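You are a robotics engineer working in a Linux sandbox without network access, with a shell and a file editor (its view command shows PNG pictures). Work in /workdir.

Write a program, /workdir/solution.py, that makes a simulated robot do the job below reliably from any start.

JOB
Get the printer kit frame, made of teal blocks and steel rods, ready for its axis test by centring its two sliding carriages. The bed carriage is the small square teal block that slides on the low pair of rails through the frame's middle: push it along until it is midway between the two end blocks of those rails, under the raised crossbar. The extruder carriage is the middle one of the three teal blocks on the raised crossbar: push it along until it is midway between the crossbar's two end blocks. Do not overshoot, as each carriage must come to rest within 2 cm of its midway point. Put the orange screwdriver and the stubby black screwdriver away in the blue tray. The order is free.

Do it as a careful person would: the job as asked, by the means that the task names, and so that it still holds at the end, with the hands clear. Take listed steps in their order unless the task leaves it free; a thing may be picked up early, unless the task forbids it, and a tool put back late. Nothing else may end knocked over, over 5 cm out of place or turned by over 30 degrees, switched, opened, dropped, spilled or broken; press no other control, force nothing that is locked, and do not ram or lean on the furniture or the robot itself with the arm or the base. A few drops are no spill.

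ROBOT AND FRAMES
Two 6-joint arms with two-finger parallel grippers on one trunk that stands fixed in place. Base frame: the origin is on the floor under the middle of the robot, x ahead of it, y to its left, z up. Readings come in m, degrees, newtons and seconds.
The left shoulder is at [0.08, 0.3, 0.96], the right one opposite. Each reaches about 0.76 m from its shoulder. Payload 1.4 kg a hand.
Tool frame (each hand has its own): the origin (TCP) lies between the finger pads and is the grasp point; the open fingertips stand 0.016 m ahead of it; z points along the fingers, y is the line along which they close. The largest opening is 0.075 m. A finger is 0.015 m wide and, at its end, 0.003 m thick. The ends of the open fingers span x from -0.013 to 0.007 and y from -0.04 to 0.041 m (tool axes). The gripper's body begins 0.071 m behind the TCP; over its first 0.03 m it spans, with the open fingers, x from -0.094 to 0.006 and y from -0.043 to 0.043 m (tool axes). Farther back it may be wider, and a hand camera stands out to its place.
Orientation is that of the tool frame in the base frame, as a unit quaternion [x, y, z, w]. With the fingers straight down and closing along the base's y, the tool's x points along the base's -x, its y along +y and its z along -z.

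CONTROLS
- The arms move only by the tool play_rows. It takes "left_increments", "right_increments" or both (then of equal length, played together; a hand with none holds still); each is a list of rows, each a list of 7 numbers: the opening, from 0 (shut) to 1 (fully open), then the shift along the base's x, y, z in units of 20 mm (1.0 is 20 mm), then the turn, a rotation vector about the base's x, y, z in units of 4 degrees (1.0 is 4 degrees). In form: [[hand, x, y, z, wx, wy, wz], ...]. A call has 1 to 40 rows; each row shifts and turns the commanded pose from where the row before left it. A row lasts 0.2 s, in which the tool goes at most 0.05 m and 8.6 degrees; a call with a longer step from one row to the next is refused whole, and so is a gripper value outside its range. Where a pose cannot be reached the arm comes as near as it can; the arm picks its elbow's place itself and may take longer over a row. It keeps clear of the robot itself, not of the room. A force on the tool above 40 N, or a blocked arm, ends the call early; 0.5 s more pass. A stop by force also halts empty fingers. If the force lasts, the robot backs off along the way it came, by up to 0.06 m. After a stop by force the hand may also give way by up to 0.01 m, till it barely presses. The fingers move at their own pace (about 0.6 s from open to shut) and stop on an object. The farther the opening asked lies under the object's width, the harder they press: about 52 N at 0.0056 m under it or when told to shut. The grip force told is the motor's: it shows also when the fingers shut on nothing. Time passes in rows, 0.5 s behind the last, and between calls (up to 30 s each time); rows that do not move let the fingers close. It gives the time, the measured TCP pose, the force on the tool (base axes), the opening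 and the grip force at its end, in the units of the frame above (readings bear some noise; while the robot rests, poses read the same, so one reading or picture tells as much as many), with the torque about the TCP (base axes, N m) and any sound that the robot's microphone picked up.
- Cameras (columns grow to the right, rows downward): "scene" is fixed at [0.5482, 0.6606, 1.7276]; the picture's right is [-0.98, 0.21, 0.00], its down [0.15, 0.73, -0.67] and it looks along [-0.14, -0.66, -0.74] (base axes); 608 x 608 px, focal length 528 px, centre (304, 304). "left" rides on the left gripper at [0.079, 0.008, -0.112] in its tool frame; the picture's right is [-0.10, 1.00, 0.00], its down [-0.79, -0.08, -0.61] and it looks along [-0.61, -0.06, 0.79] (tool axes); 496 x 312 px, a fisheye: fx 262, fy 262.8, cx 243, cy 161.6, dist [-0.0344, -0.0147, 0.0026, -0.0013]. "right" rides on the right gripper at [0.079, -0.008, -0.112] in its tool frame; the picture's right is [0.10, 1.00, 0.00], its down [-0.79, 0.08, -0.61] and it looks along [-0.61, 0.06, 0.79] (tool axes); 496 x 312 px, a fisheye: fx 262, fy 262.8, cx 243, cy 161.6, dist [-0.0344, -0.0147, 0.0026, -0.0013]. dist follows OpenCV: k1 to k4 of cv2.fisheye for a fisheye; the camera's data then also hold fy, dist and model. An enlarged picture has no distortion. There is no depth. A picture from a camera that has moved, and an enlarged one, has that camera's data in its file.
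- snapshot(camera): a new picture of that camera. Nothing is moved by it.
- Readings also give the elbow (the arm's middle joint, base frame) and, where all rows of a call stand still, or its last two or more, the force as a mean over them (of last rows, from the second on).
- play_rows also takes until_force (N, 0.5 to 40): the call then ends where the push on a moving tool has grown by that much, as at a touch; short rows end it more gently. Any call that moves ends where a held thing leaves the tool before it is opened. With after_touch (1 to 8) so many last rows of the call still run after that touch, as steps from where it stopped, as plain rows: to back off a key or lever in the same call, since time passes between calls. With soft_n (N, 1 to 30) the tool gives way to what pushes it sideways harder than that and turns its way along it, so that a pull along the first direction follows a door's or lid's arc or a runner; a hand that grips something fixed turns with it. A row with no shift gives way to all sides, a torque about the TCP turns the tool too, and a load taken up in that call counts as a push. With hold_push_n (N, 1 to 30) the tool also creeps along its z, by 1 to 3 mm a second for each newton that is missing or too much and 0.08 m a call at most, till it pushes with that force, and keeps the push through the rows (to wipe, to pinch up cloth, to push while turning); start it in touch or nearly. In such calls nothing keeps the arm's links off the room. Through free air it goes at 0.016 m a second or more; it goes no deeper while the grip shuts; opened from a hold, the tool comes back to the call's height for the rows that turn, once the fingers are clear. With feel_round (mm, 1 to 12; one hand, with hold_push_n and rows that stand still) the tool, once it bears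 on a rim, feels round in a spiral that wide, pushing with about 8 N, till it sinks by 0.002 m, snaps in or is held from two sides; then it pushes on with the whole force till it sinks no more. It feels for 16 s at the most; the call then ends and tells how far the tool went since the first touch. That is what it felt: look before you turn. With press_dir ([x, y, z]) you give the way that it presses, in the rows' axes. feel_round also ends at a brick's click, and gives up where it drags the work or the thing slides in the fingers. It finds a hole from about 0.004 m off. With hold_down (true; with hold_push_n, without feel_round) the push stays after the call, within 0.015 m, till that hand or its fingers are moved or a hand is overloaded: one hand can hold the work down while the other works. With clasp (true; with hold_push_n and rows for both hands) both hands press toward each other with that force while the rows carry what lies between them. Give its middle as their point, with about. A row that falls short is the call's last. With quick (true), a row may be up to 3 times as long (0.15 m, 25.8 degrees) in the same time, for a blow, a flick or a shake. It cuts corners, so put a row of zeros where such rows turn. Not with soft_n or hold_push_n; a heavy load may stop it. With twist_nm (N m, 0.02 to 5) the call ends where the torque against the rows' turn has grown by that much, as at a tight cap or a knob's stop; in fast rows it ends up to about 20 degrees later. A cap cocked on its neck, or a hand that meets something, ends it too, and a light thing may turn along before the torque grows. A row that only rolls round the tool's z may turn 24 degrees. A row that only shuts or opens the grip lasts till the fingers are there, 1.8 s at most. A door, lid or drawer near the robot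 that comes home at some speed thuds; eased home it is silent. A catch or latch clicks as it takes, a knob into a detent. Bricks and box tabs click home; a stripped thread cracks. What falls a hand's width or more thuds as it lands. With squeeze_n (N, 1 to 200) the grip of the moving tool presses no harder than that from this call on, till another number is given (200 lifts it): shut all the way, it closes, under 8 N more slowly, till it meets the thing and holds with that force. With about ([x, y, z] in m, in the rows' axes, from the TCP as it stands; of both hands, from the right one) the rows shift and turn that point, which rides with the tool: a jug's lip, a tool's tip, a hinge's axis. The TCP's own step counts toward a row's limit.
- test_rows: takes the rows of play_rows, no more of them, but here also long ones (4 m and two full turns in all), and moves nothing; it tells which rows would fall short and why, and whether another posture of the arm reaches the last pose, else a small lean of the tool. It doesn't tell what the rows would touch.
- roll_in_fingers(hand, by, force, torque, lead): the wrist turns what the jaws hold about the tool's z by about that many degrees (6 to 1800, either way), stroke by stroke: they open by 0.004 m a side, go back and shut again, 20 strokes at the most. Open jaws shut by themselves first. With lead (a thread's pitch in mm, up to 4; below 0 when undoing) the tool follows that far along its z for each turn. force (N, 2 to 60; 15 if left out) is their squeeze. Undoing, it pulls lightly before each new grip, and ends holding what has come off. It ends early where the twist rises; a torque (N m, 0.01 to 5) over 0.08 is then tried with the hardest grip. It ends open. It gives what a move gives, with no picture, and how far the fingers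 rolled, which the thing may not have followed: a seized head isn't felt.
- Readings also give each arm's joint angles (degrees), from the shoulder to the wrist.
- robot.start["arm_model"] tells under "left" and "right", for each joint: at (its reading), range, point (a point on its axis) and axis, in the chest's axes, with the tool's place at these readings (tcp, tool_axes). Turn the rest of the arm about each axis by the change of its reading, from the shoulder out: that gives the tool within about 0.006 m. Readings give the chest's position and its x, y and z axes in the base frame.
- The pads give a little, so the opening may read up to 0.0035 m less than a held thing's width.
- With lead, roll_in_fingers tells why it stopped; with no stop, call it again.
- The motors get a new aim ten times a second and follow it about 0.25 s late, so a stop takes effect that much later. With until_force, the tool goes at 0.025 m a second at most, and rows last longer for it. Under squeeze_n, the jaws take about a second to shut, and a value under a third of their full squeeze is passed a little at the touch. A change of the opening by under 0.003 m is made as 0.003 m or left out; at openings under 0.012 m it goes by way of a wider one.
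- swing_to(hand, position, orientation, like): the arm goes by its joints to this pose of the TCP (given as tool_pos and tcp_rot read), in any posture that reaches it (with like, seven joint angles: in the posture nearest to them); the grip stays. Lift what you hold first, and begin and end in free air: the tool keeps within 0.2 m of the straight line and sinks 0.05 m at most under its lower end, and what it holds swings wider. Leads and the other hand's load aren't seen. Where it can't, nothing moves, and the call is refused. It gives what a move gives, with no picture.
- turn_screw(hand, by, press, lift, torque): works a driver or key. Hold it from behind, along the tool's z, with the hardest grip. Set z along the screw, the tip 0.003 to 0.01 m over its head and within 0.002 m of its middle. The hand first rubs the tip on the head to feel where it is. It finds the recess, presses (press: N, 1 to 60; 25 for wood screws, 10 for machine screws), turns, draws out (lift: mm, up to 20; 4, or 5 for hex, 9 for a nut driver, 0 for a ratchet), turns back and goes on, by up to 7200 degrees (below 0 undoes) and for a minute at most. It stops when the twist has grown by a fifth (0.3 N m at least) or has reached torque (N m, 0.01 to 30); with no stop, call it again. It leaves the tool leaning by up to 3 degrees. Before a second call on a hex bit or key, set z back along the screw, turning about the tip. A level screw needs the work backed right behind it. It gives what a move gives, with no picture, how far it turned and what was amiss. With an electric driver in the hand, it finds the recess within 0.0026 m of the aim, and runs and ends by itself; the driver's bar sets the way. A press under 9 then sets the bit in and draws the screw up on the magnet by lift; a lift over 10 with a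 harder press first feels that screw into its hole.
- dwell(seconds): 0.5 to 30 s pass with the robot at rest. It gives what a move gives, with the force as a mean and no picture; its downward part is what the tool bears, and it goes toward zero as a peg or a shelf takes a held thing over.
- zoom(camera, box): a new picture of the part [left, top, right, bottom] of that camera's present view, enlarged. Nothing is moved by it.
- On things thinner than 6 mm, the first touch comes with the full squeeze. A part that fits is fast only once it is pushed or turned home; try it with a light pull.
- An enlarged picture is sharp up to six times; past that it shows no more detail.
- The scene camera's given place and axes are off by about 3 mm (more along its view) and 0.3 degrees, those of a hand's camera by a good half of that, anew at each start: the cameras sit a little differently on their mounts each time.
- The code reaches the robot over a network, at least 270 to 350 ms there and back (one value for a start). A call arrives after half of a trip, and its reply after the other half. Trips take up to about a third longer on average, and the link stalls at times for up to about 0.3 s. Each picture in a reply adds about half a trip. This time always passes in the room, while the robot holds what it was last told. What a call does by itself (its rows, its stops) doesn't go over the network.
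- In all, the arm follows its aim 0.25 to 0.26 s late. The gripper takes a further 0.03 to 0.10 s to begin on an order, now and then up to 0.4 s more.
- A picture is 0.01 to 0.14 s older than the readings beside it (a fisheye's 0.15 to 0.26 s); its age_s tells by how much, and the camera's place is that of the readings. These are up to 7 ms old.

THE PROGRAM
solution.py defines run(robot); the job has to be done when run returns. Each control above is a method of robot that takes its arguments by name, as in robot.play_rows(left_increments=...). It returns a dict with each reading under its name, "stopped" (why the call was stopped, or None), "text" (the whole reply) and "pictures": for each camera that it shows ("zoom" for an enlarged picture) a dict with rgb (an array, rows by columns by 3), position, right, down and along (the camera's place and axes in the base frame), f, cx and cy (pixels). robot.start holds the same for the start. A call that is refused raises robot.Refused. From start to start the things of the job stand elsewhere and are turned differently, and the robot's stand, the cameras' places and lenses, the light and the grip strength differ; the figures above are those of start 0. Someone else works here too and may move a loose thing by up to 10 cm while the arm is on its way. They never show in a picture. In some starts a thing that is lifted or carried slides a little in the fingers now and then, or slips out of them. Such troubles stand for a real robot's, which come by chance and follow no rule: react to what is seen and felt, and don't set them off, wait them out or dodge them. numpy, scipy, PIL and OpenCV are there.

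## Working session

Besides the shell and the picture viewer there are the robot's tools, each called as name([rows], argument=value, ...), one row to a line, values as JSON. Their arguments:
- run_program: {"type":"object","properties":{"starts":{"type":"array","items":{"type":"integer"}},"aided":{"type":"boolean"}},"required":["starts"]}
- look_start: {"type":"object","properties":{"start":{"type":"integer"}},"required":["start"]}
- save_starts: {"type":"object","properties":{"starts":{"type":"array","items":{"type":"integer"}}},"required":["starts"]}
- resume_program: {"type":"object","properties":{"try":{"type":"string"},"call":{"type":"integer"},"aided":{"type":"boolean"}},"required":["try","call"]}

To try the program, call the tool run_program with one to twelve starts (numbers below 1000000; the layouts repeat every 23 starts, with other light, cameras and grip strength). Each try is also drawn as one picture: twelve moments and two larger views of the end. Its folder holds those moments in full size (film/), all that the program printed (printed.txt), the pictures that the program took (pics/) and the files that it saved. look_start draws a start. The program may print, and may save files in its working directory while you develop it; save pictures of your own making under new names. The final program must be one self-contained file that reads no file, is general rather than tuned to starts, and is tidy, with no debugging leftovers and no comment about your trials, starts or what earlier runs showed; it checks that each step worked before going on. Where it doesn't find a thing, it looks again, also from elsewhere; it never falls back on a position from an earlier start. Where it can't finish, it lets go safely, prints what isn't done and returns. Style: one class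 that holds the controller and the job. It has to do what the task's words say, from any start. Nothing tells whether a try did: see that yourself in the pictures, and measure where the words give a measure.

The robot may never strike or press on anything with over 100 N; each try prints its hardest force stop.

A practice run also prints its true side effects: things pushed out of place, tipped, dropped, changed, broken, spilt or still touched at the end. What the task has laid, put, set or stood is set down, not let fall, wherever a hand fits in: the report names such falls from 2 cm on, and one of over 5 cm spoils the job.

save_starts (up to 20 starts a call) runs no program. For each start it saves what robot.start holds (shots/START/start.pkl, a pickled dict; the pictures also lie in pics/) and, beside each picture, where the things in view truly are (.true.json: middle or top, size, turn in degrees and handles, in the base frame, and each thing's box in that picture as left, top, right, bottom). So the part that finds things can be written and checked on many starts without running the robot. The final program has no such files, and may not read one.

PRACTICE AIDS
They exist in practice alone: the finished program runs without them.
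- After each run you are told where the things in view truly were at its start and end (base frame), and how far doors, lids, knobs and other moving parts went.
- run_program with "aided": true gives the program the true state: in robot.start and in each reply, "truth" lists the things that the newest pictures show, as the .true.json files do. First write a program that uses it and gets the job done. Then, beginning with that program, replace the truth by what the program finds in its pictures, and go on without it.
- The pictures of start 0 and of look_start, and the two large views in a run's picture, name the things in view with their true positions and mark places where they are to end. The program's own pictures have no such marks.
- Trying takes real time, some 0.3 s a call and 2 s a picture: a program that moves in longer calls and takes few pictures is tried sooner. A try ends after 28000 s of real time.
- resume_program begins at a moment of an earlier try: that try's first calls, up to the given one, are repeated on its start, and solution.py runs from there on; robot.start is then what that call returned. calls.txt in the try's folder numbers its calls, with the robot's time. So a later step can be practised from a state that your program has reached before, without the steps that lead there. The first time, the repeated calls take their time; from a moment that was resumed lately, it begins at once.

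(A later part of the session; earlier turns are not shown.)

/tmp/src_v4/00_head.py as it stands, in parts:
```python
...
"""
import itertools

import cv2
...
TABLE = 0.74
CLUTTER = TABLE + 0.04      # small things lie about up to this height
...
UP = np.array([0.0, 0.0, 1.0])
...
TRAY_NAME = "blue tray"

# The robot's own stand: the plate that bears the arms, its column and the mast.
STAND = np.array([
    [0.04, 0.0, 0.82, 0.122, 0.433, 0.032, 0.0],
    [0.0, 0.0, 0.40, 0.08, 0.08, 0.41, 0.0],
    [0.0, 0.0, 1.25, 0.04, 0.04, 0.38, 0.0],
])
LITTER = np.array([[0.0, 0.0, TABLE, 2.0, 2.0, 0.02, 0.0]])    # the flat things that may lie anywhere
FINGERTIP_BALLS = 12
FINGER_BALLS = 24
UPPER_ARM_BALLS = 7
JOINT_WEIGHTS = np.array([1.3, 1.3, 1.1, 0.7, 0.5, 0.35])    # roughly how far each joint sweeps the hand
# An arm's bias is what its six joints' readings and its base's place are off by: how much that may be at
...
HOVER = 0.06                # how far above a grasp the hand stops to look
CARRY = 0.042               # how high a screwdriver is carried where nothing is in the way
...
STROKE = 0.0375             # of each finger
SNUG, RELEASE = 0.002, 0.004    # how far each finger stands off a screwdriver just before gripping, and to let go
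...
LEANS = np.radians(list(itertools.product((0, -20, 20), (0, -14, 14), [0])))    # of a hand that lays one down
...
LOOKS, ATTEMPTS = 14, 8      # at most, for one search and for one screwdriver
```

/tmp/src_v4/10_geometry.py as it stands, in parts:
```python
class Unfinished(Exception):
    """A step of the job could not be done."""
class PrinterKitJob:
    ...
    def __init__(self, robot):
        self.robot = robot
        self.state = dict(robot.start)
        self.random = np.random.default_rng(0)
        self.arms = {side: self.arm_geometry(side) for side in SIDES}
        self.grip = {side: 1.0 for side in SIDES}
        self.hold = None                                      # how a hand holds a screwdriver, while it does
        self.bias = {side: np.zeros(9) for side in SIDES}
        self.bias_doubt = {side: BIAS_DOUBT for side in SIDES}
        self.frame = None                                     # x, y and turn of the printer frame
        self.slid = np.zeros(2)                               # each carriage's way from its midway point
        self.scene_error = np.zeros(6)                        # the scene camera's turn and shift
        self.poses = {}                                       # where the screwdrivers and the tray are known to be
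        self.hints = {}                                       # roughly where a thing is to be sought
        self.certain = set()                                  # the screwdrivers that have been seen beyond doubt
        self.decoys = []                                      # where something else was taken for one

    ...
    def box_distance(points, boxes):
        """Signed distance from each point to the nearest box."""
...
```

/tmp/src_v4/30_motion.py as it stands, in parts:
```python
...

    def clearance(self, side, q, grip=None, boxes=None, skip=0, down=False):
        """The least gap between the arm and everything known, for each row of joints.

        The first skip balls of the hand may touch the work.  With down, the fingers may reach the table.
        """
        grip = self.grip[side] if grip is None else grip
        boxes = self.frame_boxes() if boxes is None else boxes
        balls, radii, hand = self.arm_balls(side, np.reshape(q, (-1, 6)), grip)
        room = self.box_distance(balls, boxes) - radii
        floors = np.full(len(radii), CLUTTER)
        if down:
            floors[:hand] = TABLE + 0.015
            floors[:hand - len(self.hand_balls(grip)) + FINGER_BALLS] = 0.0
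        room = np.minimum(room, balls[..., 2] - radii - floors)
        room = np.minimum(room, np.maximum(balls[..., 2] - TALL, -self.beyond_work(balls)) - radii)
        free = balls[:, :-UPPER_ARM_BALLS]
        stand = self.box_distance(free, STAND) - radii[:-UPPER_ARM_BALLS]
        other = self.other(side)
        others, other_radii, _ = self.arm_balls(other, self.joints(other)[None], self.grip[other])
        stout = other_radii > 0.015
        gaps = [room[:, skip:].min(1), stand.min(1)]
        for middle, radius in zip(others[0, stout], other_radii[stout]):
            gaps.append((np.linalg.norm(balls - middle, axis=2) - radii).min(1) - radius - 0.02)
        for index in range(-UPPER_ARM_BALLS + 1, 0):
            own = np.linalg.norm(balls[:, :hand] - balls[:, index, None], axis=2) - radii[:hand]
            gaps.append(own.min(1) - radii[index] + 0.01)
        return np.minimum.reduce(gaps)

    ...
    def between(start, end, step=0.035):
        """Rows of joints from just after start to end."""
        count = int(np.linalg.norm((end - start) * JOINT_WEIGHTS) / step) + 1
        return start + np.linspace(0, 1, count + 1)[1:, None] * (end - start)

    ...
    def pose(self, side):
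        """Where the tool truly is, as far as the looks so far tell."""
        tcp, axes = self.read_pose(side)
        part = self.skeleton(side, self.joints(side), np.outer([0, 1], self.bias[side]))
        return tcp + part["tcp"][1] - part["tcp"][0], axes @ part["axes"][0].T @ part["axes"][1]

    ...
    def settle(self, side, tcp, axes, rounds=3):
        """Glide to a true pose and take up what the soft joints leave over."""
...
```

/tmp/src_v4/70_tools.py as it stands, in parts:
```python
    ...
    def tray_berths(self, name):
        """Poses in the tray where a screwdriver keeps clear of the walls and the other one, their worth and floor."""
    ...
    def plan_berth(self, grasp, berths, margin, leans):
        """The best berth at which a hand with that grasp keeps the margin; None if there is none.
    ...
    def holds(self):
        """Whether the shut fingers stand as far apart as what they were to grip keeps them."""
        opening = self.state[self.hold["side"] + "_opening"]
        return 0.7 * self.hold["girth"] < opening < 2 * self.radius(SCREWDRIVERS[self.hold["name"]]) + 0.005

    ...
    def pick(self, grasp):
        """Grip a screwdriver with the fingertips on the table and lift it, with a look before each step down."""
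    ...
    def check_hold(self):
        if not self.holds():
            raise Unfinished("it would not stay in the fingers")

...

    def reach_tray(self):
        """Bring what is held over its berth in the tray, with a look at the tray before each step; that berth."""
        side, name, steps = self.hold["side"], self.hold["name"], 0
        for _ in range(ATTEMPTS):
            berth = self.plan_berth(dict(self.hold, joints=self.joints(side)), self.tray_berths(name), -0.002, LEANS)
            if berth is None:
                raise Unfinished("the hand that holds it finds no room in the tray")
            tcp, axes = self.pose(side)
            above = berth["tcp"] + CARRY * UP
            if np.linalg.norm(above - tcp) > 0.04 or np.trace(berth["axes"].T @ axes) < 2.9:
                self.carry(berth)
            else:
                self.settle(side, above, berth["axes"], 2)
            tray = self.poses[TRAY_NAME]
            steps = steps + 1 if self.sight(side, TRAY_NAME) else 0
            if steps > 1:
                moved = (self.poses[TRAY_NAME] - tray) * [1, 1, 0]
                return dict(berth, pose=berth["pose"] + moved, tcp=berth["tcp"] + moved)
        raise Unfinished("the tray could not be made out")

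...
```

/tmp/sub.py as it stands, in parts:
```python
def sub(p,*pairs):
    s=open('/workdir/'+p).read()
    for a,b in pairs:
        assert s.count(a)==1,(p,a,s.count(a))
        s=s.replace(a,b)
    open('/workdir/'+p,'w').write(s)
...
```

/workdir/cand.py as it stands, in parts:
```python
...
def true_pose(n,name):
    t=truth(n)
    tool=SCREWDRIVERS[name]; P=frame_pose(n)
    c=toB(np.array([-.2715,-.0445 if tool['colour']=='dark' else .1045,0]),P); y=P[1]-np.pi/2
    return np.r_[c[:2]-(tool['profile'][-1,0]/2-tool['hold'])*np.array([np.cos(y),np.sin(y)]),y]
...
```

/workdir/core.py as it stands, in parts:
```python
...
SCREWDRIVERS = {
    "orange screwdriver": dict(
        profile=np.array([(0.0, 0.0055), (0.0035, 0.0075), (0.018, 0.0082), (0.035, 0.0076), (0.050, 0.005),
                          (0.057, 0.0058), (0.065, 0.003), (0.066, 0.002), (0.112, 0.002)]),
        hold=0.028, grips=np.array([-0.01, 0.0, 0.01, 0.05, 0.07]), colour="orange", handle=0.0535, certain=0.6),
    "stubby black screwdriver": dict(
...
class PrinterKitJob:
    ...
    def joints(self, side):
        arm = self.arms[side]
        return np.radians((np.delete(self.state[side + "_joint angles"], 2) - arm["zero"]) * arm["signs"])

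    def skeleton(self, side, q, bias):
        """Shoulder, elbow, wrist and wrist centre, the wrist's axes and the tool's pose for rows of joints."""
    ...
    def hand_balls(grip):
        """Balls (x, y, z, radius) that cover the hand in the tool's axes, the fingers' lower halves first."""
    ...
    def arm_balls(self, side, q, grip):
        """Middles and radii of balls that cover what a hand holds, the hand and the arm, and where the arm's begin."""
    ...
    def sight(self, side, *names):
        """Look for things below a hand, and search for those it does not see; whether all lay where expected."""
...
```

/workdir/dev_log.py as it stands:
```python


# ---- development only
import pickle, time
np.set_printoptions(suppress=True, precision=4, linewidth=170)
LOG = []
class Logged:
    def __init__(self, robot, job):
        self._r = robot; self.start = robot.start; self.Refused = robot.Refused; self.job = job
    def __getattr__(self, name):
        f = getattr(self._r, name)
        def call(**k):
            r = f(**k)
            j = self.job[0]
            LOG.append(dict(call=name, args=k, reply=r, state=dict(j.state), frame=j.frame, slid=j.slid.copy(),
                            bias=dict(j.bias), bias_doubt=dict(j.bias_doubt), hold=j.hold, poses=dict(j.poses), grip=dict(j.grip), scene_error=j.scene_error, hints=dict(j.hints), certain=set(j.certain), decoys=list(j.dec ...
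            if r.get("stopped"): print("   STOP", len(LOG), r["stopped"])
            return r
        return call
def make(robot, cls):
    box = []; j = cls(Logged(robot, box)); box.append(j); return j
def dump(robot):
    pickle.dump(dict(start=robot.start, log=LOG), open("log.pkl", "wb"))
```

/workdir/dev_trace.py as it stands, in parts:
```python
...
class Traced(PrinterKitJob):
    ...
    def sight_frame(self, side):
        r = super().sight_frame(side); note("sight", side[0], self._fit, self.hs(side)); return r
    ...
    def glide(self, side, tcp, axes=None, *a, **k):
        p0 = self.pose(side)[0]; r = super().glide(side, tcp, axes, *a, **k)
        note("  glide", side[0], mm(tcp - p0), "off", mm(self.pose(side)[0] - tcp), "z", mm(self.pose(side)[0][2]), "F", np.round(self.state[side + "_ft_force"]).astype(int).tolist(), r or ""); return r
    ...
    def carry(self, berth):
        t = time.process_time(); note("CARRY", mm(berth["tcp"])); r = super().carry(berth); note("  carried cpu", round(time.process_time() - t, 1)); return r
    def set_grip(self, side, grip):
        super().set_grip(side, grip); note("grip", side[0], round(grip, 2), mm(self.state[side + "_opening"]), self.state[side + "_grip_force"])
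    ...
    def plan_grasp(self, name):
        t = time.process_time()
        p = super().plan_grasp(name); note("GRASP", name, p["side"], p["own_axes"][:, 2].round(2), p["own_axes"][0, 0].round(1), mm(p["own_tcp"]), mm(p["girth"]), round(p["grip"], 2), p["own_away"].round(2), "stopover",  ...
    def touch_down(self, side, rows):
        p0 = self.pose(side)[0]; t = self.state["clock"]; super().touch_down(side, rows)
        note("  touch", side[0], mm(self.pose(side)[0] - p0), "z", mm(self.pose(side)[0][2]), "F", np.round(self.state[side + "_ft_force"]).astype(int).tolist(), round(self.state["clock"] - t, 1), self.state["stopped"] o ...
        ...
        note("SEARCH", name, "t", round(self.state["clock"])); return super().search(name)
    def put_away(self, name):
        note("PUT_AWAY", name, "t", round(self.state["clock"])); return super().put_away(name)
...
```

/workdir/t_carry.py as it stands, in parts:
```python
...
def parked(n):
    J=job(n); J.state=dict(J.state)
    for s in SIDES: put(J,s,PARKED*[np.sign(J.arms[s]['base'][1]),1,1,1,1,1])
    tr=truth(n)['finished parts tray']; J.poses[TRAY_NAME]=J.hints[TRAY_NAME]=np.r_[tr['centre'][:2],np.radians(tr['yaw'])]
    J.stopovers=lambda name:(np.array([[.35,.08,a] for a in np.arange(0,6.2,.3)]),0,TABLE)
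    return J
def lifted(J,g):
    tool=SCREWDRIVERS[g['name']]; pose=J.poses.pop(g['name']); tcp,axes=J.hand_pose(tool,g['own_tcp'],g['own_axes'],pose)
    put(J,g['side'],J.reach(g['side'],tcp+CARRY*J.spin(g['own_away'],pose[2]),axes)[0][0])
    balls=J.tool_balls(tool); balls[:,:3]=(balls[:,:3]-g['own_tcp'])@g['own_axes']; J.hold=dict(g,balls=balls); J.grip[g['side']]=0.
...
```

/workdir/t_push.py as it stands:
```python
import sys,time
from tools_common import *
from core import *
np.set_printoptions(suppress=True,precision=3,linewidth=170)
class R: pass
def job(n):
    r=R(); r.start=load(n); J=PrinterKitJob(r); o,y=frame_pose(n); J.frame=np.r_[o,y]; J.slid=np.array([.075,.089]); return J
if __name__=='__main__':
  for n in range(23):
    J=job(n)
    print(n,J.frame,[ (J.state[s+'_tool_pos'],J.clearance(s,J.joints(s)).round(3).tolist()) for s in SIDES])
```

```bash
cd /workdir; export OMP_NUM_THREADS=1; cat /tmp/c1.txt /tmp/c2.txt > /tmp/base.txt; python3 - <<'E'
import sys; sys.path.insert(0,'/tmp')
from sub import *
sub('src/00_head.py',("""# The robot's own stand: the plate that bears the arms, its column and the mast.
""","""# The robot's own stand: the plate that bears the arms, its column, the mast and the arms' pedestals.
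"""),("""    [0.0, 0.0, 1.25, 0.04, 0.04, 0.38, 0.0],
])
""","""    [0.0, 0.0, 1.25, 0.04, 0.04, 0.38, 0.0],
    [0.06, 0.3, 0.89, 0.066, 0.066, 0.047, 0.0],
    [0.06, -0.3, 0.89, 0.066, 0.066, 0.047, 0.0],
])
"""),("FINGER_BALLS = 24\n","FINGER_BALLS = 24\nGRIPPER_BALLS = 36\n"),("import itertools\n","import contextlib\nimport itertools\n"))
sub('src/10_geometry.py',("""        self.hold = None       ""","""        self.guard = 0.026                                    # the gap that the robot keeps between gripper and stand
        self.hold = None       """))
sub('src/30_motion.py',("""        floors = np.full(len(radii), CLUTTER)
        if down:
            floors[:hand] = TABLE + 0.015
            floors[:hand - len(self.hand_balls(grip)) + FINGER_BALLS] = 0.0
""","""        floors, held = np.full(len(radii), CLUTTER), hand - len(self.hand_balls(grip))
        if down:
            floors[:hand] = TABLE + 0.015
            floors[:held + FINGER_BALLS] = 0.0
"""),("""        free = balls[:, :-UPPER_ARM_BALLS]
        stand = self.box_distance(free, STAND) - radii[:-UPPER_ARM_BALLS]
""","""        stand = self.box_distance(balls[:, :-UPPER_ARM_BALLS], STAND) - radii[:-UPPER_ARM_BALLS] - 0.004
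        stand[:, held:held + GRIPPER_BALLS] -= self.guard
"""))
between('src/70_tools.py','    def reach_tray(self):','    def put_away(self, name):','''    def lay_in_tray(self):
        """Bring what is held over a berth in the tray and lay it there, with a look at the tray before each step."""
        side, name, steps = self.hold["side"], self.hold["name"], 0
        for _ in range(ATTEMPTS):
            berth = self.plan_berth(dict(self.hold, joints=self.joints(side)), self.tray_berths(name), -0.002, LEANS)
            if berth is None:
                raise Unfinished("the hand that holds it finds no room in the tray")
            tcp, axes = self.pose(side)
            above = berth["tcp"] + CARRY * UP
            if np.linalg.norm(above - tcp) > 0.04 or np.trace(berth["axes"].T @ axes) < 2.9:
                self.carry(berth)
            else:
                self.settle(side, above, berth["axes"], 2)
            tray = self.poses[TRAY_NAME]
            steps = steps + 1 if self.sight(side, TRAY_NAME) else 0
            if steps > 1:
                moved = (self.poses[TRAY_NAME] - tray) * [1, 1, 0]
                if self.lay(dict(berth, pose=berth["pose"] + moved, tcp=berth["tcp"] + moved)):
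                    return
                steps, self.guard = 0, self.guard + 0.008
        raise Unfinished("it could not be brought down into the tray")

    def lay(self, berth):
        """Lower what is held on to a berth below it and let go, or lift it again if it does not get down there."""
        side, name = self.hold["side"], self.hold["name"]
        for lift in (0.032, 0.005):
            self.check_hold()
            self.settle(side, berth["tcp"] + lift * berth["away"], berth["axes"], 2)
        self.touch_down(side, 8)
        if self.pose(side)[0][2] > berth["tcp"][2] + 0.014:
            self.settle(side, berth["tcp"] + CARRY * berth["away"], berth["axes"], 2)
            return False
        self.release(berth["away"])
        self.poses[name] = self.hints[name] = berth["pose"]
        return True

    def release(self, away):
        """Open the fingers a little and, if they are low, lift them off."""
        side, name = self.hold["side"], self.hold["name"]
        tcp, axes = self.pose(side)
        self.set_grip(side, (self.hold["girth"] + RELEASE) / STROKE)
        self.hold, self.hints[name] = None, tcp
        self.settle(side, tcp + np.clip(TABLE + 0.085 - tcp[2], 0, HOVER) * away, axes, 2)

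    def let_go(self):
        """Put back what is held, or failing that set it down where it is."""
        if not self.hold:
            return
        side, origin = self.hold["side"], self.hold["origin"]
        with contextlib.suppress(Unfinished):
            self.check_hold()
            self.carry(origin)
            self.lay(origin)
        if self.hold:
            if self.holds():
                self.glide(side, np.r_[self.pose(side)[0][:2], origin["tcp"][2]], until_force=15)
            self.release(origin["away"])

    def move(self, name):
        """Take a screwdriver to the tray or to a stopover, and look at it there."""
        self.pick(self.plan_grasp(name))
        side, stopover = self.hold["side"], self.hold["stopover"]
        if stopover:
            self.carry(stopover)
            self.sight_frame(side)
            if not self.lay(stopover):
                raise Unfinished("it could not be set down on the way")
        else:
            self.lay_in_tray()
        self.sight(side, *([name] if stopover else [TRAY_NAME, name]))

''')
E
./build.sh dev_log.py dev_trace.py; (python3 t_carry.py 0 1 2 3 4 5 6 7 8 9 10 11 > /tmp/c1.txt 2>&1 &); python3 t_carry.py 12 13 14 15 16 17 18 19 20 21 22 > /tmp/c2.txt 2>&1; sleep 25; cat /tmp/c1.txt /tmp/c2.txt | awk '{print $1,substr($2,1,1),$3,$4,$(NF-7),$(NF-6),$(NF-5),$(NF-4),$(NF-3)}' | tr '\n' ';'
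```

```text
0 o r 29 12 room [15. 28.] 11.0;0 s r 45 11 room [26. 27.] 21.0;1 o r 33 15 room [19. 17.] 17.0;1 s r 43 12 room [51. 27.] 21.0;2 o r RELAY 141 room [16. 41.] 17.0;2 s r 53 21 room [37. 34.] 19.0;3 o r 36 12 room [15. 27.] 12.0;3 s r 57 13 room [38. 15.] 21.0;4 o r 33 13 room [18. 28.] 18.0;4 s r 44 17 room [26. 27.] 21.0;5 o r 31 15 room [17. 28.] 17.0;5 s r 40 13 room [26. 27.] 24.0;6 o l 37 16 room [15. 24.] 13.0;6 s l 46 15 room [51. 25.] 21.0;7 o r 37 12 room [15. 28.] 16.0;7 s r 54 11 room [28. 27.] 20.0;8 o r 34 12 room [13. 22.] 13.0;8 s r RELAY 16 room [51. 48.] 18.0;9 o r TRAVEL 44 room [14. 42.] 12.0;9 s r 44 16 room [38. 27.] 20.0;10 o l 35 14 room [15. 19.] 14.0;10 s r 48 16 room [35. 25.] 20.0;11 o l 34 11 room [15. 28.] 11.0;11 s r 56 14 room [30. 14.] 20.0;12 o l 27 14 room [15. 28.] 11.0;12 s r 36 10 room [18. 25.] 13.0;13 o r 41 13 room [15. 28.] 12.0;13 s r 57 17 room [37. 27.] 21.0;14 o r 32 15 room [15. 28.] 16.0;14 s r 47 15 room [28. 27.] 18.0;15 o r 29 15 room [19. 28.] 18.0;15 s r 38 14 room [26. 27.] 20.0;16 o r 34 12 room [15. 28.] 11.0;16 s r 50 13 room [22. 26.] 18.0;17 o r 36 15 room [15. 28.] 11.0;17 s r 45 14 room [38. 27.] 20.0;18 o r 30 14 room [19. 28.] 17.0;18 s r 39 13 room [26. 27.] 20.0;19 o l 37 13 room [15. 26.] 14.0;19 s r RELAY 12 room [43. 22.] 20.0;20 o l 35 12 room [15. 28.] 11.0;20 s r 56 14 room [30. 5.] 21.0;21 o r 43 16 room [21. 28.] 17.0;21 s r 52 11 room [34. 27.] 21.0;22 o r 32 13 room [18. 28.] 18.0;22 s r 49 14 room [27. 27.] 18.0;
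```

```bash
cd /workdir; export OMP_NUM_THREADS=1; python3 - <<'E'
import sys; sys.path.insert(0,'/tmp')
from sub import *
sub('src/00_head.py',("""its column, the mast and the arms' pedestals.
""","""its column and the mast.
"""),("""    [0.06, 0.3, 0.89, 0.066, 0.066, 0.047, 0.0],
    [0.06, -0.3, 0.89, 0.066, 0.066, 0.047, 0.0],
])
""","""])
PEDESTAL = 0.073            # the radius of an arm's foot
# Balls round a hand, in the tool's axes, that the robot itself keeps off its stand and the arms' feet.
GUARDED = np.array([(0.0, -0.036, 0.009, 0.015), (0.0, 0.036, 0.009, 0.015), (-0.038, 0.0, -0.068, 0.066),
                    (0.083, 0.0, -0.12, 0.025), (-0.039, 0.0, -0.153, 0.042)])
"""),("GRIPPER_BALLS = 36\n",""))
sub('src/10_geometry.py',("""        self.guard = 0.026                                    # the gap that the robot keeps between gripper and stand
""","""        self.guard = 0.008                                    # the gap to leave between guarded balls and stand
"""))
sub('src/30_motion.py',("""        floors, held = np.full(len(radii), CLUTTER), hand - len(self.hand_balls(grip))
        if down:
            floors[:hand] = TABLE + 0.015
            floors[:held + FINGER_BALLS] = 0.0
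""","""        floors = np.full(len(radii), CLUTTER)
        if down:
            floors[:hand] = TABLE + 0.015
            floors[:hand - len(self.hand_balls(grip)) + FINGER_BALLS] = 0.0
"""),(""" - radii[:-UPPER_ARM_BALLS] - 0.004
        stand[:, held:held + GRIPPER_BALLS] -= self.guard
""",""" - radii[:-UPPER_ARM_BALLS]
"""),("""        balls, radii, hand = self.arm_balls(side, np.reshape(q, (-1, 6)), grip)
""","""        q = np.reshape(q, (-1, 6))
        balls, radii, hand = self.arm_balls(side, q, grip)
"""),("stand.min(1)]","stand.min(1), self.guarded_gap(side, q)]"),
("""    def clearance(self""",'''    def guarded_gap(self, side, q):
        """How far a hand is from where the robot, going by its readings, would halt it near its own body."""
        part = self.skeleton(side, q, np.zeros(9))
        balls = part["tcp"][:, None] + GUARDED[:, :3] @ part["axes"].transpose(0, 2, 1)
        feet = [np.linalg.norm((balls - arm["base"])[..., :2], axis=2) - PEDESTAL for arm in self.arms.values()]
        return (np.minimum.reduce([self.box_distance(balls, STAND), *feet]) - GUARDED[:, 3]).min(1) - self.guard

    def clearance(self'''))
E
./build.sh dev_log.py dev_trace.py; cat > /tmp/b4.py <<'E'
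import sys; sys.path.insert(0,'/tmp')
from b1 import *
print(np.percentile(J.clearance('left',B,.3,boxes=np.array([[5,5,5,.1,.1,.1,0.]]),down=True) if 0 else J.guarded_gap('left',B),[0,5,25,50,75,90,95,99,100]).round(3))
E
python3 /tmp/b4.py; (python3 t_carry.py 0 1 2 3 4 5 6 7 8 9 10 11 > /tmp/c1.txt 2>&1 &); python3 t_carry.py 12 13 14 15 16 17 18 19 20 21 22 > /tmp/c2.txt 2>&1; sleep 25; cat /tmp/c1.txt /tmp/c2.txt | awk '{print $1,substr($2,1,1),$3,$4,$(NF-7),$(NF-5),$(NF-4),$(NF-3)}' | tr '\n' ';'
```

```text
(504, 6) (12402, 6)
[-0.053 -0.018 -0.011 -0.008 -0.005  0.001  0.006  0.01   0.014]
0 o l 32 16 [15. 24.] 11.0;0 s r 45 14 [35. 27.] 18.0;1 o r 33 13 [15. 24.] 12.0;1 s r 48 11 [35. 11.] 19.0;2 o r 48 room 5. 26.] 9.0;2 s r 52 21 [27. 27.] 17.0;3 o r 36 12 [15. 17.] 12.0;3 s r RELAY 16 [51. 48.] 18.0;4 o r 33 13 [18. 28.] 18.0;4 s r 44 17 [26. 27.] 21.0;5 o l 32 16 [15. 23.] 12.0;5 s r 44 12 [16. 25.] 19.0;6 o l 37 15 [15. 24.] 13.0;6 s l 46 15 [51. 25.] 21.0;7 o r 37 12 [15. 28.] 16.0;7 s r 54 11 [28. 27.] 20.0;8 o r 38 14 [19. 2.] 17.0;8 s r 49 12 [51. 12.] 22.0;9 o r TRAVEL 43 [15. 40.] 14.0;9 s r 44 16 [38. 27.] 20.0;10 o l 38 23 [15. 20.] 13.0;10 s r 50 15 [30. 7.] 17.0;11 o l 34 11 [15. 14.] 11.0;11 s r 54 18 [55. 9.] 19.0;12 o l 27 14 [15. 28.] 11.0;12 s r 36 10 [18. 25.] 13.0;13 o r 41 13 [15. 28.] 12.0;13 s r 57 14 [37. 27.] 17.0;14 o r 32 15 [15. 28.] 16.0;14 s r 47 15 [28. 27.] 18.0;15 o r 29 15 [19. 28.] 18.0;15 s r 38 14 [26. 27.] 20.0;16 o r 34 12 [15. 28.] 11.0;16 s r 50 13 [22. 26.] 19.0;17 o r 36 15 [15. 28.] 11.0;17 s r 45 14 [38. 27.] 20.0;18 o r 30 14 [19. 28.] 17.0;18 s r 39 13 [26. 27.] 20.0;19 o l 37 11 [15. 16.] 13.0;19 s r RELAY 12 [43. 22.] 20.0;20 o l 35 14 [15. 19.] 13.0;20 s r 54 18 [55. 7.] 19.0;21 o r 43 16 [21. 28.] 17.0;21 s r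 52 11 [34. 27.] 21.0;22 o r 32 13 [18. 28.] 18.0;22 s r 50 15 [51. 26.] 17.0;
```

```bash
cd /workdir; export OMP_NUM_THREADS=1; grep -E "^(2|9|3|8) " /tmp/c1.txt; cat > /tmp/t5.py <<'E'
import sys; sys.path.insert(0,'/workdir')
from t_carry import *
for n,name in ((2,'orange screwdriver'),(9,'orange screwdriver')):
    J=parked(n); J.slid[:]=0
    for k in SCREWDRIVERS: J.poses[k]=true_pose(n,k)
    g=J.plan_grasp(name); print(n,J.poses[TRAY_NAME].round(3),J.poses[name].round(3),np.degrees(g['joints']).round(),g['own_axes'][:,2].round(2),g['own_axes'][0,0].round(1),g['merit'])
    lifted(J,g); s=g['side']; b=J.plan_berth(dict(J.hold,joints=J.joints(s)),J.tray_berths(name),-.002,LEANS); print(b['tcp'].round(3),np.degrees(b['joints']).round(),b['merit'])
    P=J.between(J.joints(s),b['joints'],.15); print((J.guarded_gap(s,P)*1000).round())
E
python3 /tmp/t5.py
```

```text
2 orange r  48 umin -0.274 zmax 0.876 high 27 room [ 5. 26.] 9.0 dq 0.2 2.1
2 stubby r  52 umin -0.272 zmax 0.874 high 21 room [27. 27.] 17.0 dq 0.17 2.3
3 orange r  36 umin -0.273 zmax 0.873 high 12 room [15. 17.] 12.0 dq 0.27 1.5
3 stubby r RELAY 38 umin -0.287 zmax 0.874 high 16 room [51. 48.] 18.0 dq 0.25 1.6
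8 orange r  38 umin -0.288 zmax 0.863 high 14 room [19.  2.] 17.0 dq 0.26 1.6
8 stubby r  49 umin -0.287 zmax 0.865 high 12 room [51. 12.] 22.0 dq 0.22 2.0
9 orange r  TRAVEL 62 umin -0.281 zmax 0.874 high 43 room [15. 40.] 14.0 dq 0.06 2.0
9 stubby r  44 umin -0.274 zmax 0.878 high 16 room [38. 27.] 20.0 dq 0.24 1.9
2 [0.265 0.02  0.942] [ 0.23  -0.362 -1.571] [-59.  17. 131.  41. -19.  28.] [-0.31  0.2  -0.93] -1.0 0.07000056864764778
[0.302 0.027 0.785] [ 46.  40.  82.  54. -12.  31.] 0.04559146437960824
[ 20.  39.  59.  81. 104. 121. 131. 140. 147. 151. 153. 153. 150. 144. 136. 126. 115. 104.]
9 [ 0.338 -0.076  2.059] [ 0.28  -0.362 -1.571] [-15.  -4. 148.  26.  16.  74.] [ 0.31  0.1  -0.95] -1.0 0.09838730925679849
[ 0.318 -0.068  0.762] [ 42.  18. 121.  27.  13.  61.] 0.047474284681899126
[58. 76. 89. 88. 84. 79. 71. 62. 51. 40.]
```

run_program(starts=[88,95,71,78,77,89])

```text
start 88: the program ran to its end; ended at 271 s after 132 calls; force stops 0; side effects: none; picture: runs/017_start88/film.png
truly, at the start (base frame, m): black stubby screwdriver middle [0.544, -0.148, 0.753], turned -45.0 degrees; finished parts tray middle [0.229, 0.291, 0.754], turned -33.0 degrees; orange screwdriver middle [0.438, -0.042, 0.748], turned -45.0 degrees; bed carriage middle [0.667, 0.118, 0.824], slid to -0.075 (shut -0.125, open 0.12); extruder carriage middle [0.775, 0.147, 1.031], slid to 0.1 (shut -0.085, open 0.115); teal hex driver middle [0.356, 0.366, 0.747], turned -122.0 degrees; spare nut bag middle [0.335, 0.332, 0.749], turned -45.0 degrees; steel nut bag middle [0.466, 0.25, 0.752], turned -45.0 degrees; inner tension screw middle [0.527, 0.232, 0.821], turned to 0.0 degrees (shut 0.0, open 1080.0); outer tension screw middle [0.539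, 0.245, 0.821], turned to 0.0 degrees (shut 0.0, open 1080.0); orange pulley bag middle [0.377, 0.403, 0.751], turned -44.0 degrees; outer tension plunger middle [0.544, 0.24, 0.821], slid to 0.0 (shut 0.0, open 0.002); short black screw middle [0.377, 0.181, 0.744], turned 123.0 degrees; long screw bag middle [0.48, 0.407, 0.75], turned -45.0 degrees; filament offcut middle [0.569, 0.35, 0.741], turned -45.0 degrees; long black screw middle [0.553, 0.434, 0.743], turned -46.0 degrees
truly, at the end (base frame, m): black stubby screwdriver middle [0.25, 0.313, 0.757], turned -44.0 degrees; finished parts tray middle [0.229, 0.294, 0.754], turned -34.0 degrees; orange screwdriver middle [0.222, 0.291, 0.752], turned 108.0 degrees; bed carriage middle [0.722, 0.068, 0.824], slid to -0.0018 (shut -0.125, open 0.12); extruder carriage middle [0.715, 0.087, 1.03], slid to 0.0154 (shut -0.085, open 0.115); plate cleaner spray trigger middle [0.205, 0.785, 0.92], turned to -0.0 degrees (shut 0.0, open 20.0); plate cleaner spray middle [0.223, 0.81, 0.852], turned 55.0 degrees; guide book cover middle [0.346, 0.625, 0.767], turned to -0.0 degrees (shut 0.0, open 175.0); print spatula middle [0.34, 0.534, 0.776], turned -155.0 degrees; white tool tray middle [0.359, 0.649, 0.767], turned -52.0 degrees; long screw tray middle [0.117, 0.838, 0.75], turned -41.0 degrees; sponge middle [-0.035, 0.834, 0.756]; orange pulley bag middle [0.377, 0.403, 0.751], turned -44.0 degrees; spare nut bag middle [0.335, 0.332, 0.749], turned -45.0 degrees; teal screwdriver middle [0.406, 0.605, 0.781], turned -168.0 degrees; felt glue dauber middle [0.074, 0.909, 0.774], turned -45.0 degrees
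truly, parts that move: bed carriage slides from -125 (shut) to 120 (open) mm: -75 at the start, -75 to -1.8 on the way, -1.8 at the end; extruder carriage slides from -85 (shut) to 115 (open) mm: 100 at the start, 15.4 to 100 on the way, 15.4 at the end; inner tension screw turns from 0 (shut) to 1080 (open) degrees: 0 at the start, 0 to 0 on the way, 0 at the end; outer tension screw turns from 0 (shut) to 1080 (open) degrees: 0 at the start, 0 to 0 on the way, 0 at the end; outer tension plunger slides from 0 (shut) to 2 (open) mm: 0 at the start, 0 to 0 on the way, 0 at the end; plate cleaner spray trigger turns from 0 (shut) to 20 (open) degrees: -0 at the start, -0 to -0 on the way, -0 at the end; guide book cover turns from 0 (shut) to 175 (open) degrees: -0 at the start, -0 to -0 on the way, -0 at the end; pliers handle turns from 0 (shut) to 24 (open) degrees: -0 at the start, -0 to -0 on the way, -0 at the end
Both carriages are centred and both screwdrivers lie in the blue tray.

start 95: the program ran to its end; ended at 296 s after 153 calls; force stops 0; side effects: none; picture: runs/017_start95/film.png
truly, at the start (base frame, m): black stubby screwdriver middle [0.544, -0.218, 0.753], turned -45.0 degrees; finished parts tray middle [0.234, 0.186, 0.754], turned -119.0 degrees; orange screwdriver middle [0.438, -0.113, 0.748], turned -45.0 degrees; bed carriage middle [0.667, 0.047, 0.824], slid to -0.075 (shut -0.125, open 0.12); extruder carriage middle [0.775, 0.076, 1.031], slid to 0.1 (shut -0.085, open 0.115); teal hex driver middle [0.356, 0.295, 0.747], turned -122.0 degrees; orange pulley bag middle [0.377, 0.333, 0.751], turned -44.0 degrees; spare nut bag middle [0.335, 0.261, 0.749], turned -45.0 degrees; long screw bag middle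 [0.48, 0.337, 0.75], turned -45.0 degrees; steel nut bag middle [0.466, 0.18, 0.752], turned -45.0 degrees; inner tension plunger middle [0.532, 0.156, 0.821], slid to 0.0 (shut 0.0, open 0.002); print spatula middle [0.34, 0.463, 0.776], turned -155.0 degrees; long black screw middle [0.553, 0.363, 0.743], turned -46.0 degrees; motor screw bag middle [0.54, 0.423, 0.75], turned -45.0 degrees; filament offcut middle [0.569, 0.279, 0.741], turned -45.0 degrees; short black screw middle [0.377, 0.111, 0.744], turned 123.0 degrees
truly, at the end (base frame, m): black stubby screwdriver middle [0.249, 0.171, 0.757], turned 39.0 degrees; finished parts tray middle [0.234, 0.186, 0.754], turned -119.0 degrees; orange screwdriver middle [0.24, 0.192, 0.752], turned 21.0 degrees; bed carriage middle [0.721, -0.002, 0.824], slid to -0.0019 (shut -0.125, open 0.12); extruder carriage middle [0.711, 0.012, 1.03], slid to 0.0095 (shut -0.085, open 0.115); guide book cover middle [0.346, 0.555, 0.767], turned to -0.0 degrees (shut 0.0, open 175.0); white tool tray middle [0.359, 0.579, 0.767], turned -52.0 degrees; print spatula middle [0.34, 0.463, 0.776], turned -155.0 degrees
truly, parts that move: bed carriage slides from -125 (shut) to 120 (open) mm: -75 at the start, -75 to -1.9 on the way, -1.9 at the end; extruder carriage slides from -85 (shut) to 115 (open) mm: 100 at the start, 9.5 to 100 on the way, 9.5 at the end; inner tension plunger slides from 0 (shut) to 2 (open) mm: 0 at the start, 0 to 0 on the way, 0 at the end; guide book cover turns from 0 (shut) to 175 (open) degrees: -0 at the start, -0 to -0 on the way, -0 at the end; tape lock slides from 0 (shut) to 7 (open) mm: 0 at the start, 0 to 0 on the way, 0 at the end; pliers handle turns from 0 (shut) to 24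 (open) degrees: -0 at the start, -0 to -0 on the way, -0 at the end; outer tension plunger slides from 0 (shut) to 2 (open) mm: 0 at the start, 0 to 0 on the way, 0 at the end; inner tension screw turns from 0 (shut) to 1080 (open) degrees: 0 at the start, 0 to 0 on the way, 0 at the end
Both carriages are centred and both screwdrivers lie in the blue tray.

start 71: the program ran to its end; ended at 5 s after 4 calls; force stops 0; side effects: none; picture: runs/017_start71/film.png
truly, at the start (base frame, m): black stubby screwdriver middle [0.23, -0.539, 0.753], turned -90.0 degrees; finished parts tray middle [0.265, 0.02, 0.754], turned 54.0 degrees; orange screwdriver middle [0.23, -0.389, 0.748], turned -90.0 degrees; bed carriage middle [0.505, -0.439, 0.824], slid to -0.075 (shut -0.125, open 0.12); extruder carriage middle [0.602, -0.494, 1.031], slid to 0.1 (shut -0.085, open 0.115); gantry motor lead middle [0.336, -0.479, 0.867]; tape lock middle [0.265, -0.821, 0.754], slid to 0.0 (shut 0.0, open 0.007); plate cleaner spray trigger middle [0.65, 0.36, 0.92], turned to -0.0 degrees (shut 0.0, open 20.0); gantry cable bundle middle [0.389, -0.507, 0.75], turned -94.0 degrees; maroon nut driver middle [0.4, -0.772, 0.758], turned -46.0 degrees; tape measure middle [0.261, -0.854, 0.754], turned -162.0 degrees; large hex key middle [0.427, -0.638, 0.743], turned -70.0 degrees; tape hook middle [0.255, -0.876, 0.754], slid to -0.0 (shut 0.0, open 0.5); plate cleaner spray middle [0.68, 0.365, 0.852], turned 10.0 degrees; guide book cover middle [0.637, 0.148, 0.767], turned to -0.0 degrees (shut 0.0, open 175.0); long screw tray middle [0.625, 0.46, 0.75], turned -86.0 degrees
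truly, at the end (base frame, m): black stubby screwdriver middle [0.23, -0.539, 0.753], turned -90.0 degrees; finished parts tray middle [0.265, 0.02, 0.754], turned 54.0 degrees; orange screwdriver middle [0.23, -0.389, 0.748], turned -90.0 degrees; bed carriage middle [0.505, -0.439, 0.824], slid to -0.075 (shut -0.125, open 0.12); extruder carriage middle [0.602, -0.494, 1.031], slid to 0.1 (shut -0.085, open 0.115); gantry motor lead middle [0.336, -0.479, 0.867]; tape lock middle [0.265, -0.821, 0.754], slid to 0.0 (shut 0.0, open 0.007); plate cleaner spray trigger middle [0.65, 0.36, 0.92], turned to -0.0 degrees (shut 0.0, open 20.0); gantry cable bundle middle [0.389, -0.507, 0.75], turned -94.0 degrees; maroon nut driver middle [0.4, -0.772, 0.758], turned -46.0 degrees; tape measure middle [0.261, -0.854, 0.754], turned -162.0 degrees; large hex key middle [0.427, -0.638, 0.743], turned -70.0 degrees; tape hook middle [0.255, -0.876, 0.754], slid to -0.0 (shut 0.0, open 0.5); plate cleaner spray middle [0.68, 0.365, 0.852], turned 10.0 degrees; guide book cover middle [0.637, 0.148, 0.767], turned to -0.0 degrees (shut 0.0, open 175.0); long screw tray middle [0.625, 0.46, 0.75], turned -86.0 degrees
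truly, parts that move: bed carriage slides from -125 (shut) to 120 (open) mm: -75 at the start, -75 to -75 on the way, -75 at the end; extruder carriage slides from -85 (shut) to 115 (open) mm: 100 at the start, 100 to 100 on the way, 100 at the end; tape lock slides from 0 (shut) to 7 (open) mm: 0 at the start, 0 to 0 on the way, 0 at the end; plate cleaner spray trigger turns from 0 (shut) to 20 (open) degrees: -0 at the start, -0 to -0 on the way, -0 at the end; tape hook slides from 0 (shut) to 500 (open) mm: -0 at the start, -0 to -0 on the way, -0 at the end; guide book cover turns from 0 (shut) to 175 (open) degrees: -0 at the start, -0 to -0 on the way, -0 at the end
Nothing is done: the printer frame was not found.

start 78: the program ran to its end; ended at 368 s after 164 calls; force stops 0; side effects: none; picture: runs/017_start78/film.png
truly, at the start (base frame, m): black stubby screwdriver middle [0.28, -0.539, 0.753], turned -90.0 degrees; finished parts tray middle [0.338, -0.076, 0.754], turned 118.0 degrees; orange screwdriver middle [0.28, -0.389, 0.748], turned -90.0 degrees; bed carriage middle [0.555, -0.439, 0.824], slid to -0.075 (shut -0.125, open 0.12); extruder carriage middle [0.652, -0.494, 1.031], slid to 0.1 (shut -0.085, open 0.115); gantry motor lead middle [0.386, -0.479, 0.867]; tape lock middle [0.315, -0.821, 0.754], slid to 0.0 (shut 0.0, open 0.007); tape measure middle [0.311, -0.854, 0.754], turned -162.0 degrees; tape hook middle [0.305, -0.876, 0.754], slid to -0.0 (shut 0.0, open 0.5); maroon nut driver middle [0.45, -0.772, 0.758], turned -46.0 degrees; gantry cable bundle middle [0.439, -0.507, 0.75], turned -94.0 degrees; plate cleaner spray trigger middle [0.7, 0.36, 0.92], turned to -0.0 degrees (shut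 0.0, open 20.0); large hex key middle [0.477, -0.638, 0.743], turned -70.0 degrees; sponge middle [0.565, 0.565, 0.756]; feed key middle [0.332, -0.921, 0.771], slid to -0.0 (shut 0.0, open 0.002); long screw tray middle [0.675, 0.46, 0.75], turned -86.0 degrees
truly, at the end (base frame, m): black stubby screwdriver middle [0.353, -0.099, 0.757], turned -1.0 degrees; finished parts tray middle [0.338, -0.08, 0.754], turned 119.0 degrees; orange screwdriver middle [0.349, -0.069, 0.752], turned -19.0 degrees; bed carriage middle [0.559, -0.513, 0.824], slid to -0.0005 (shut -0.125, open 0.12); extruder carriage middle [0.563, -0.494, 1.03], slid to 0.0111 (shut -0.085, open 0.115); gantry motor lead middle [0.386, -0.478, 0.867]; tape lock middle [0.315, -0.821, 0.754], slid to 0.0 (shut 0.0, open 0.007); tape measure middle [0.311, -0.854, 0.754], turned -162.0 degrees; gantry cable bundle middle [0.439, -0.507, 0.75], turned -94.0 degrees
truly, parts that move: bed carriage slides from -125 (shut) to 120 (open) mm: -75 at the start, -75 to -0.5 on the way, -0.5 at the end; extruder carriage slides from -85 (shut) to 115 (open) mm: 100 at the start, 11.1 to 100 on the way, 11.1 at the end; tape lock slides from 0 (shut) to 7 (open) mm: 0 at the start, 0 to 0 on the way, 0 at the end; tape hook slides from 0 (shut) to 500 (open) mm: -0 at the start, -0 to -0 on the way, -0 at the end; plate cleaner spray trigger turns from 0 (shut) to 20 (open) degrees: -0 at the start, -0 to -0 on the way, -0 at the end; feed key slides from 0 (shut) to 2 (open) mm: -0 at the start, -0 to -0 on the way, -0 at the end; heat key slides from 0 (shut) to 2 (open) mm: -0 at the start, -0 to -0 on the way, -0 at the end; print key slides from 0 (shut) to 2 (open) mm: -0 at the start, -0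 to -0 on the way, -0 at the end
Both carriages are centred and both screwdrivers lie in the blue tray.

start 77: the program ran to its end; ended at 540 s after 207 calls; force stops 0; side effects: black stubby screwdriver was let fall 4 cm into its place; picture: runs/017_start77/film.png
truly, at the start (base frame, m): black stubby screwdriver middle [0.544, -0.218, 0.753], turned -45.0 degrees; finished parts tray middle [0.216, 0.161, 0.754], turned -135.0 degrees; orange screwdriver middle [0.438, -0.113, 0.748], turned -45.0 degrees; bed carriage middle [0.667, 0.047, 0.824], slid to -0.075 (shut -0.125, open 0.12); extruder carriage middle [0.775, 0.076, 1.031], slid to 0.1 (shut -0.085, open 0.115); teal hex driver middle [0.356, 0.295, 0.747], turned -122.0 degrees; orange pulley bag middle [0.377, 0.333, 0.751], turned -44.0 degrees; spare nut bag middle [0.335, 0.261, 0.749], turned -45.0 degrees; long screw bag middle [0.48, 0.337, 0.75], turned -45.0 degrees; steel nut bag middle [0.466, 0.18, 0.752], turned -45.0 degrees; inner tension screw middle [0.527, 0.161, 0.821], turned to 0.0 degrees (shut 0.0, open 1080.0); print spatula middle [0.34, 0.463, 0.776], turned -155.0 degrees; inner tension plunger middle [0.532, 0.156, 0.821], slid to 0.0 (shut 0.0, open 0.002); long black screw middle [0.553, 0.363, 0.743], turned -46.0 degrees; motor screw bag middle [0.54, 0.423, 0.75], turned -45.0 degrees; filament offcut middle [0.569, 0.279, 0.741], turned -45.0 degrees
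truly, at the end (base frame, m): black stubby screwdriver middle [0.394, -0.056, 0.778], turned -36.0 degrees; finished parts tray middle [0.215, 0.16, 0.754], turned -135.0 degrees; orange screwdriver middle [0.221, 0.165, 0.752], turned 7.0 degrees; bed carriage middle [0.724, -0.005, 0.824], slid to 0.0018 (shut -0.125, open 0.12); extruder carriage middle [0.711, 0.012, 1.03], slid to 0.0098 (shut -0.085, open 0.115); guide book cover middle [0.346, 0.555, 0.767], turned to -0.0 degrees (shut 0.0, open 175.0); white tool tray middle [0.359, 0.579, 0.767], turned -52.0 degrees; print spatula middle [0.34, 0.463, 0.776], turned -155.0 degrees
truly, parts that move: bed carriage slides from -125 (shut) to 120 (open) mm: -75 at the start, -75 to 1.8 on the way, 1.8 at the end; extruder carriage slides from -85 (shut) to 115 (open) mm: 100 at the start, 9.8 to 100 on the way, 9.8 at the end; inner tension screw turns from 0 (shut) to 1080 (open) degrees: 0 at the start, 0 to 0 on the way, 0 at the end; inner tension plunger slides from 0 (shut) to 2 (open) mm: 0 at the start, 0 to 0 on the way, 0 at the end; guide book cover turns from 0 (shut) to 175 (open) degrees: -0 at the start, -0 to -0 on the way, -0 at the end; tape lock slides from 0 (shut) to 7 (open) mm: 0 at the start, 0 to 0 on the way, 0 at the end; pliers handle turns from 0 (shut) to 24 (open) degrees: -0 at the start, -0 to -0 on the way, -0 at the end; outer tension plunger slides from 0 (shut) to 2 (open) mm: 0 at the start, 0 to 0 on the way, 0 at the end
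   STOP 124 stopped in row 12 (right hand): the held thing left the tool; the commanded pose is now the measured one
Not done: stubby black screwdriver: neither hand can take it from where it lies.

start 89: the program ran to its end; ended at 289 s after 148 calls; force stops 0; side effects: none; picture: runs/017_start89/film.png
truly, at the start (base frame, m): black stubby screwdriver middle [0.544, -0.148, 0.753], turned -45.0 degrees; finished parts tray middle [0.246, 0.252, 0.754], turned -77.0 degrees; orange screwdriver middle [0.438, -0.042, 0.748], turned -45.0 degrees; bed carriage middle [0.667, 0.118, 0.824], slid to -0.075 (shut -0.125, open 0.12); extruder carriage middle [0.775, 0.147, 1.031], slid to 0.1 (shut -0.085, open 0.115); teal hex driver middle [0.356, 0.366, 0.747], turned -122.0 degrees; spare nut bag middle [0.335, 0.332, 0.749], turned -45.0 degrees; steel nut bag middle [0.466, 0.25, 0.752], turned -45.0 degrees; inner tension screw middle [0.527, 0.232, 0.821], turned to 0.0 degrees (shut 0.0, open 1080.0); outer tension screw middle [0.539, 0.245, 0.821], turned to 0.0 degrees (shut 0.0, open 1080.0); orange pulley bag middle [0.377, 0.403, 0.751], turned -44.0 degrees; outer tension plunger middle [0.544, 0.24, 0.821], slid to 0.0 (shut 0.0, open 0.002); short black screw middle [0.377, 0.181, 0.744], turned 123.0 degrees; long screw bag middle [0.48, 0.407, 0.75], turned -45.0 degrees; filament offcut middle [0.569, 0.35, 0.741], turned -45.0 degrees; long black screw middle [0.553, 0.434, 0.743], turned -46.0 degrees
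truly, at the end (base frame, m): black stubby screwdriver middle [0.238, 0.221, 0.757], turned -17.0 degrees; finished parts tray middle [0.244, 0.25, 0.754], turned -77.0 degrees; orange screwdriver middle [0.245, 0.249, 0.752], turned -24.0 degrees; bed carriage middle [0.724, 0.066, 0.824], slid to 0.0014 (shut -0.125, open 0.12); extruder carriage middle [0.714, 0.086, 1.03], slid to 0.0142 (shut -0.085, open 0.115); guide book cover middle [0.346, 0.625, 0.767], turned to -0.0 degrees (shut 0.0, open 175.0); print spatula middle [0.34, 0.534, 0.776], turned -155.0 degrees; white tool tray middle [0.359, 0.649, 0.767], turned -52.0 degrees; orange pulley bag middle [0.377, 0.403, 0.751], turned -44.0 degrees; spare nut bag middle [0.335, 0.332, 0.749], turned -45.0 degrees; teal hex driver middle [0.356, 0.366, 0.747], turned -122.0 degrees
truly, parts that move: bed carriage slides from -125 (shut) to 120 (open) mm: -75 at the start, -75 to 1.4 on the way, 1.4 at the end; extruder carriage slides from -85 (shut) to 115 (open) mm: 100 at the start, 14.2 to 100 on the way, 14.2 at the end; inner tension screw turns from 0 (shut) to 1080 (open) degrees: 0 at the start, 0 to 0 on the way, 0 at the end; outer tension screw turns from 0 (shut) to 1080 (open) degrees: 0 at the start, 0 to 0 on the way, 0 at the end; outer tension plunger slides from 0 (shut) to 2 (open) mm: 0 at the start, 0 to 0 on the way, 0 at the end; guide book cover turns from 0 (shut) to 175 (open) degrees: -0 at the start, -0 to -0 on the way, -0 at the end; tape lock slides from 0 (shut) to 7 (open) mm: 0 at the start, 0 to 0 on the way, 0 at the end; inner tension plunger slides from 0 (shut) to 2 (open) mm: 0 at the start, 0 to 0 on the way, 0 at the end
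Both carriages are centred and both screwdrivers lie in the blue tray.
```

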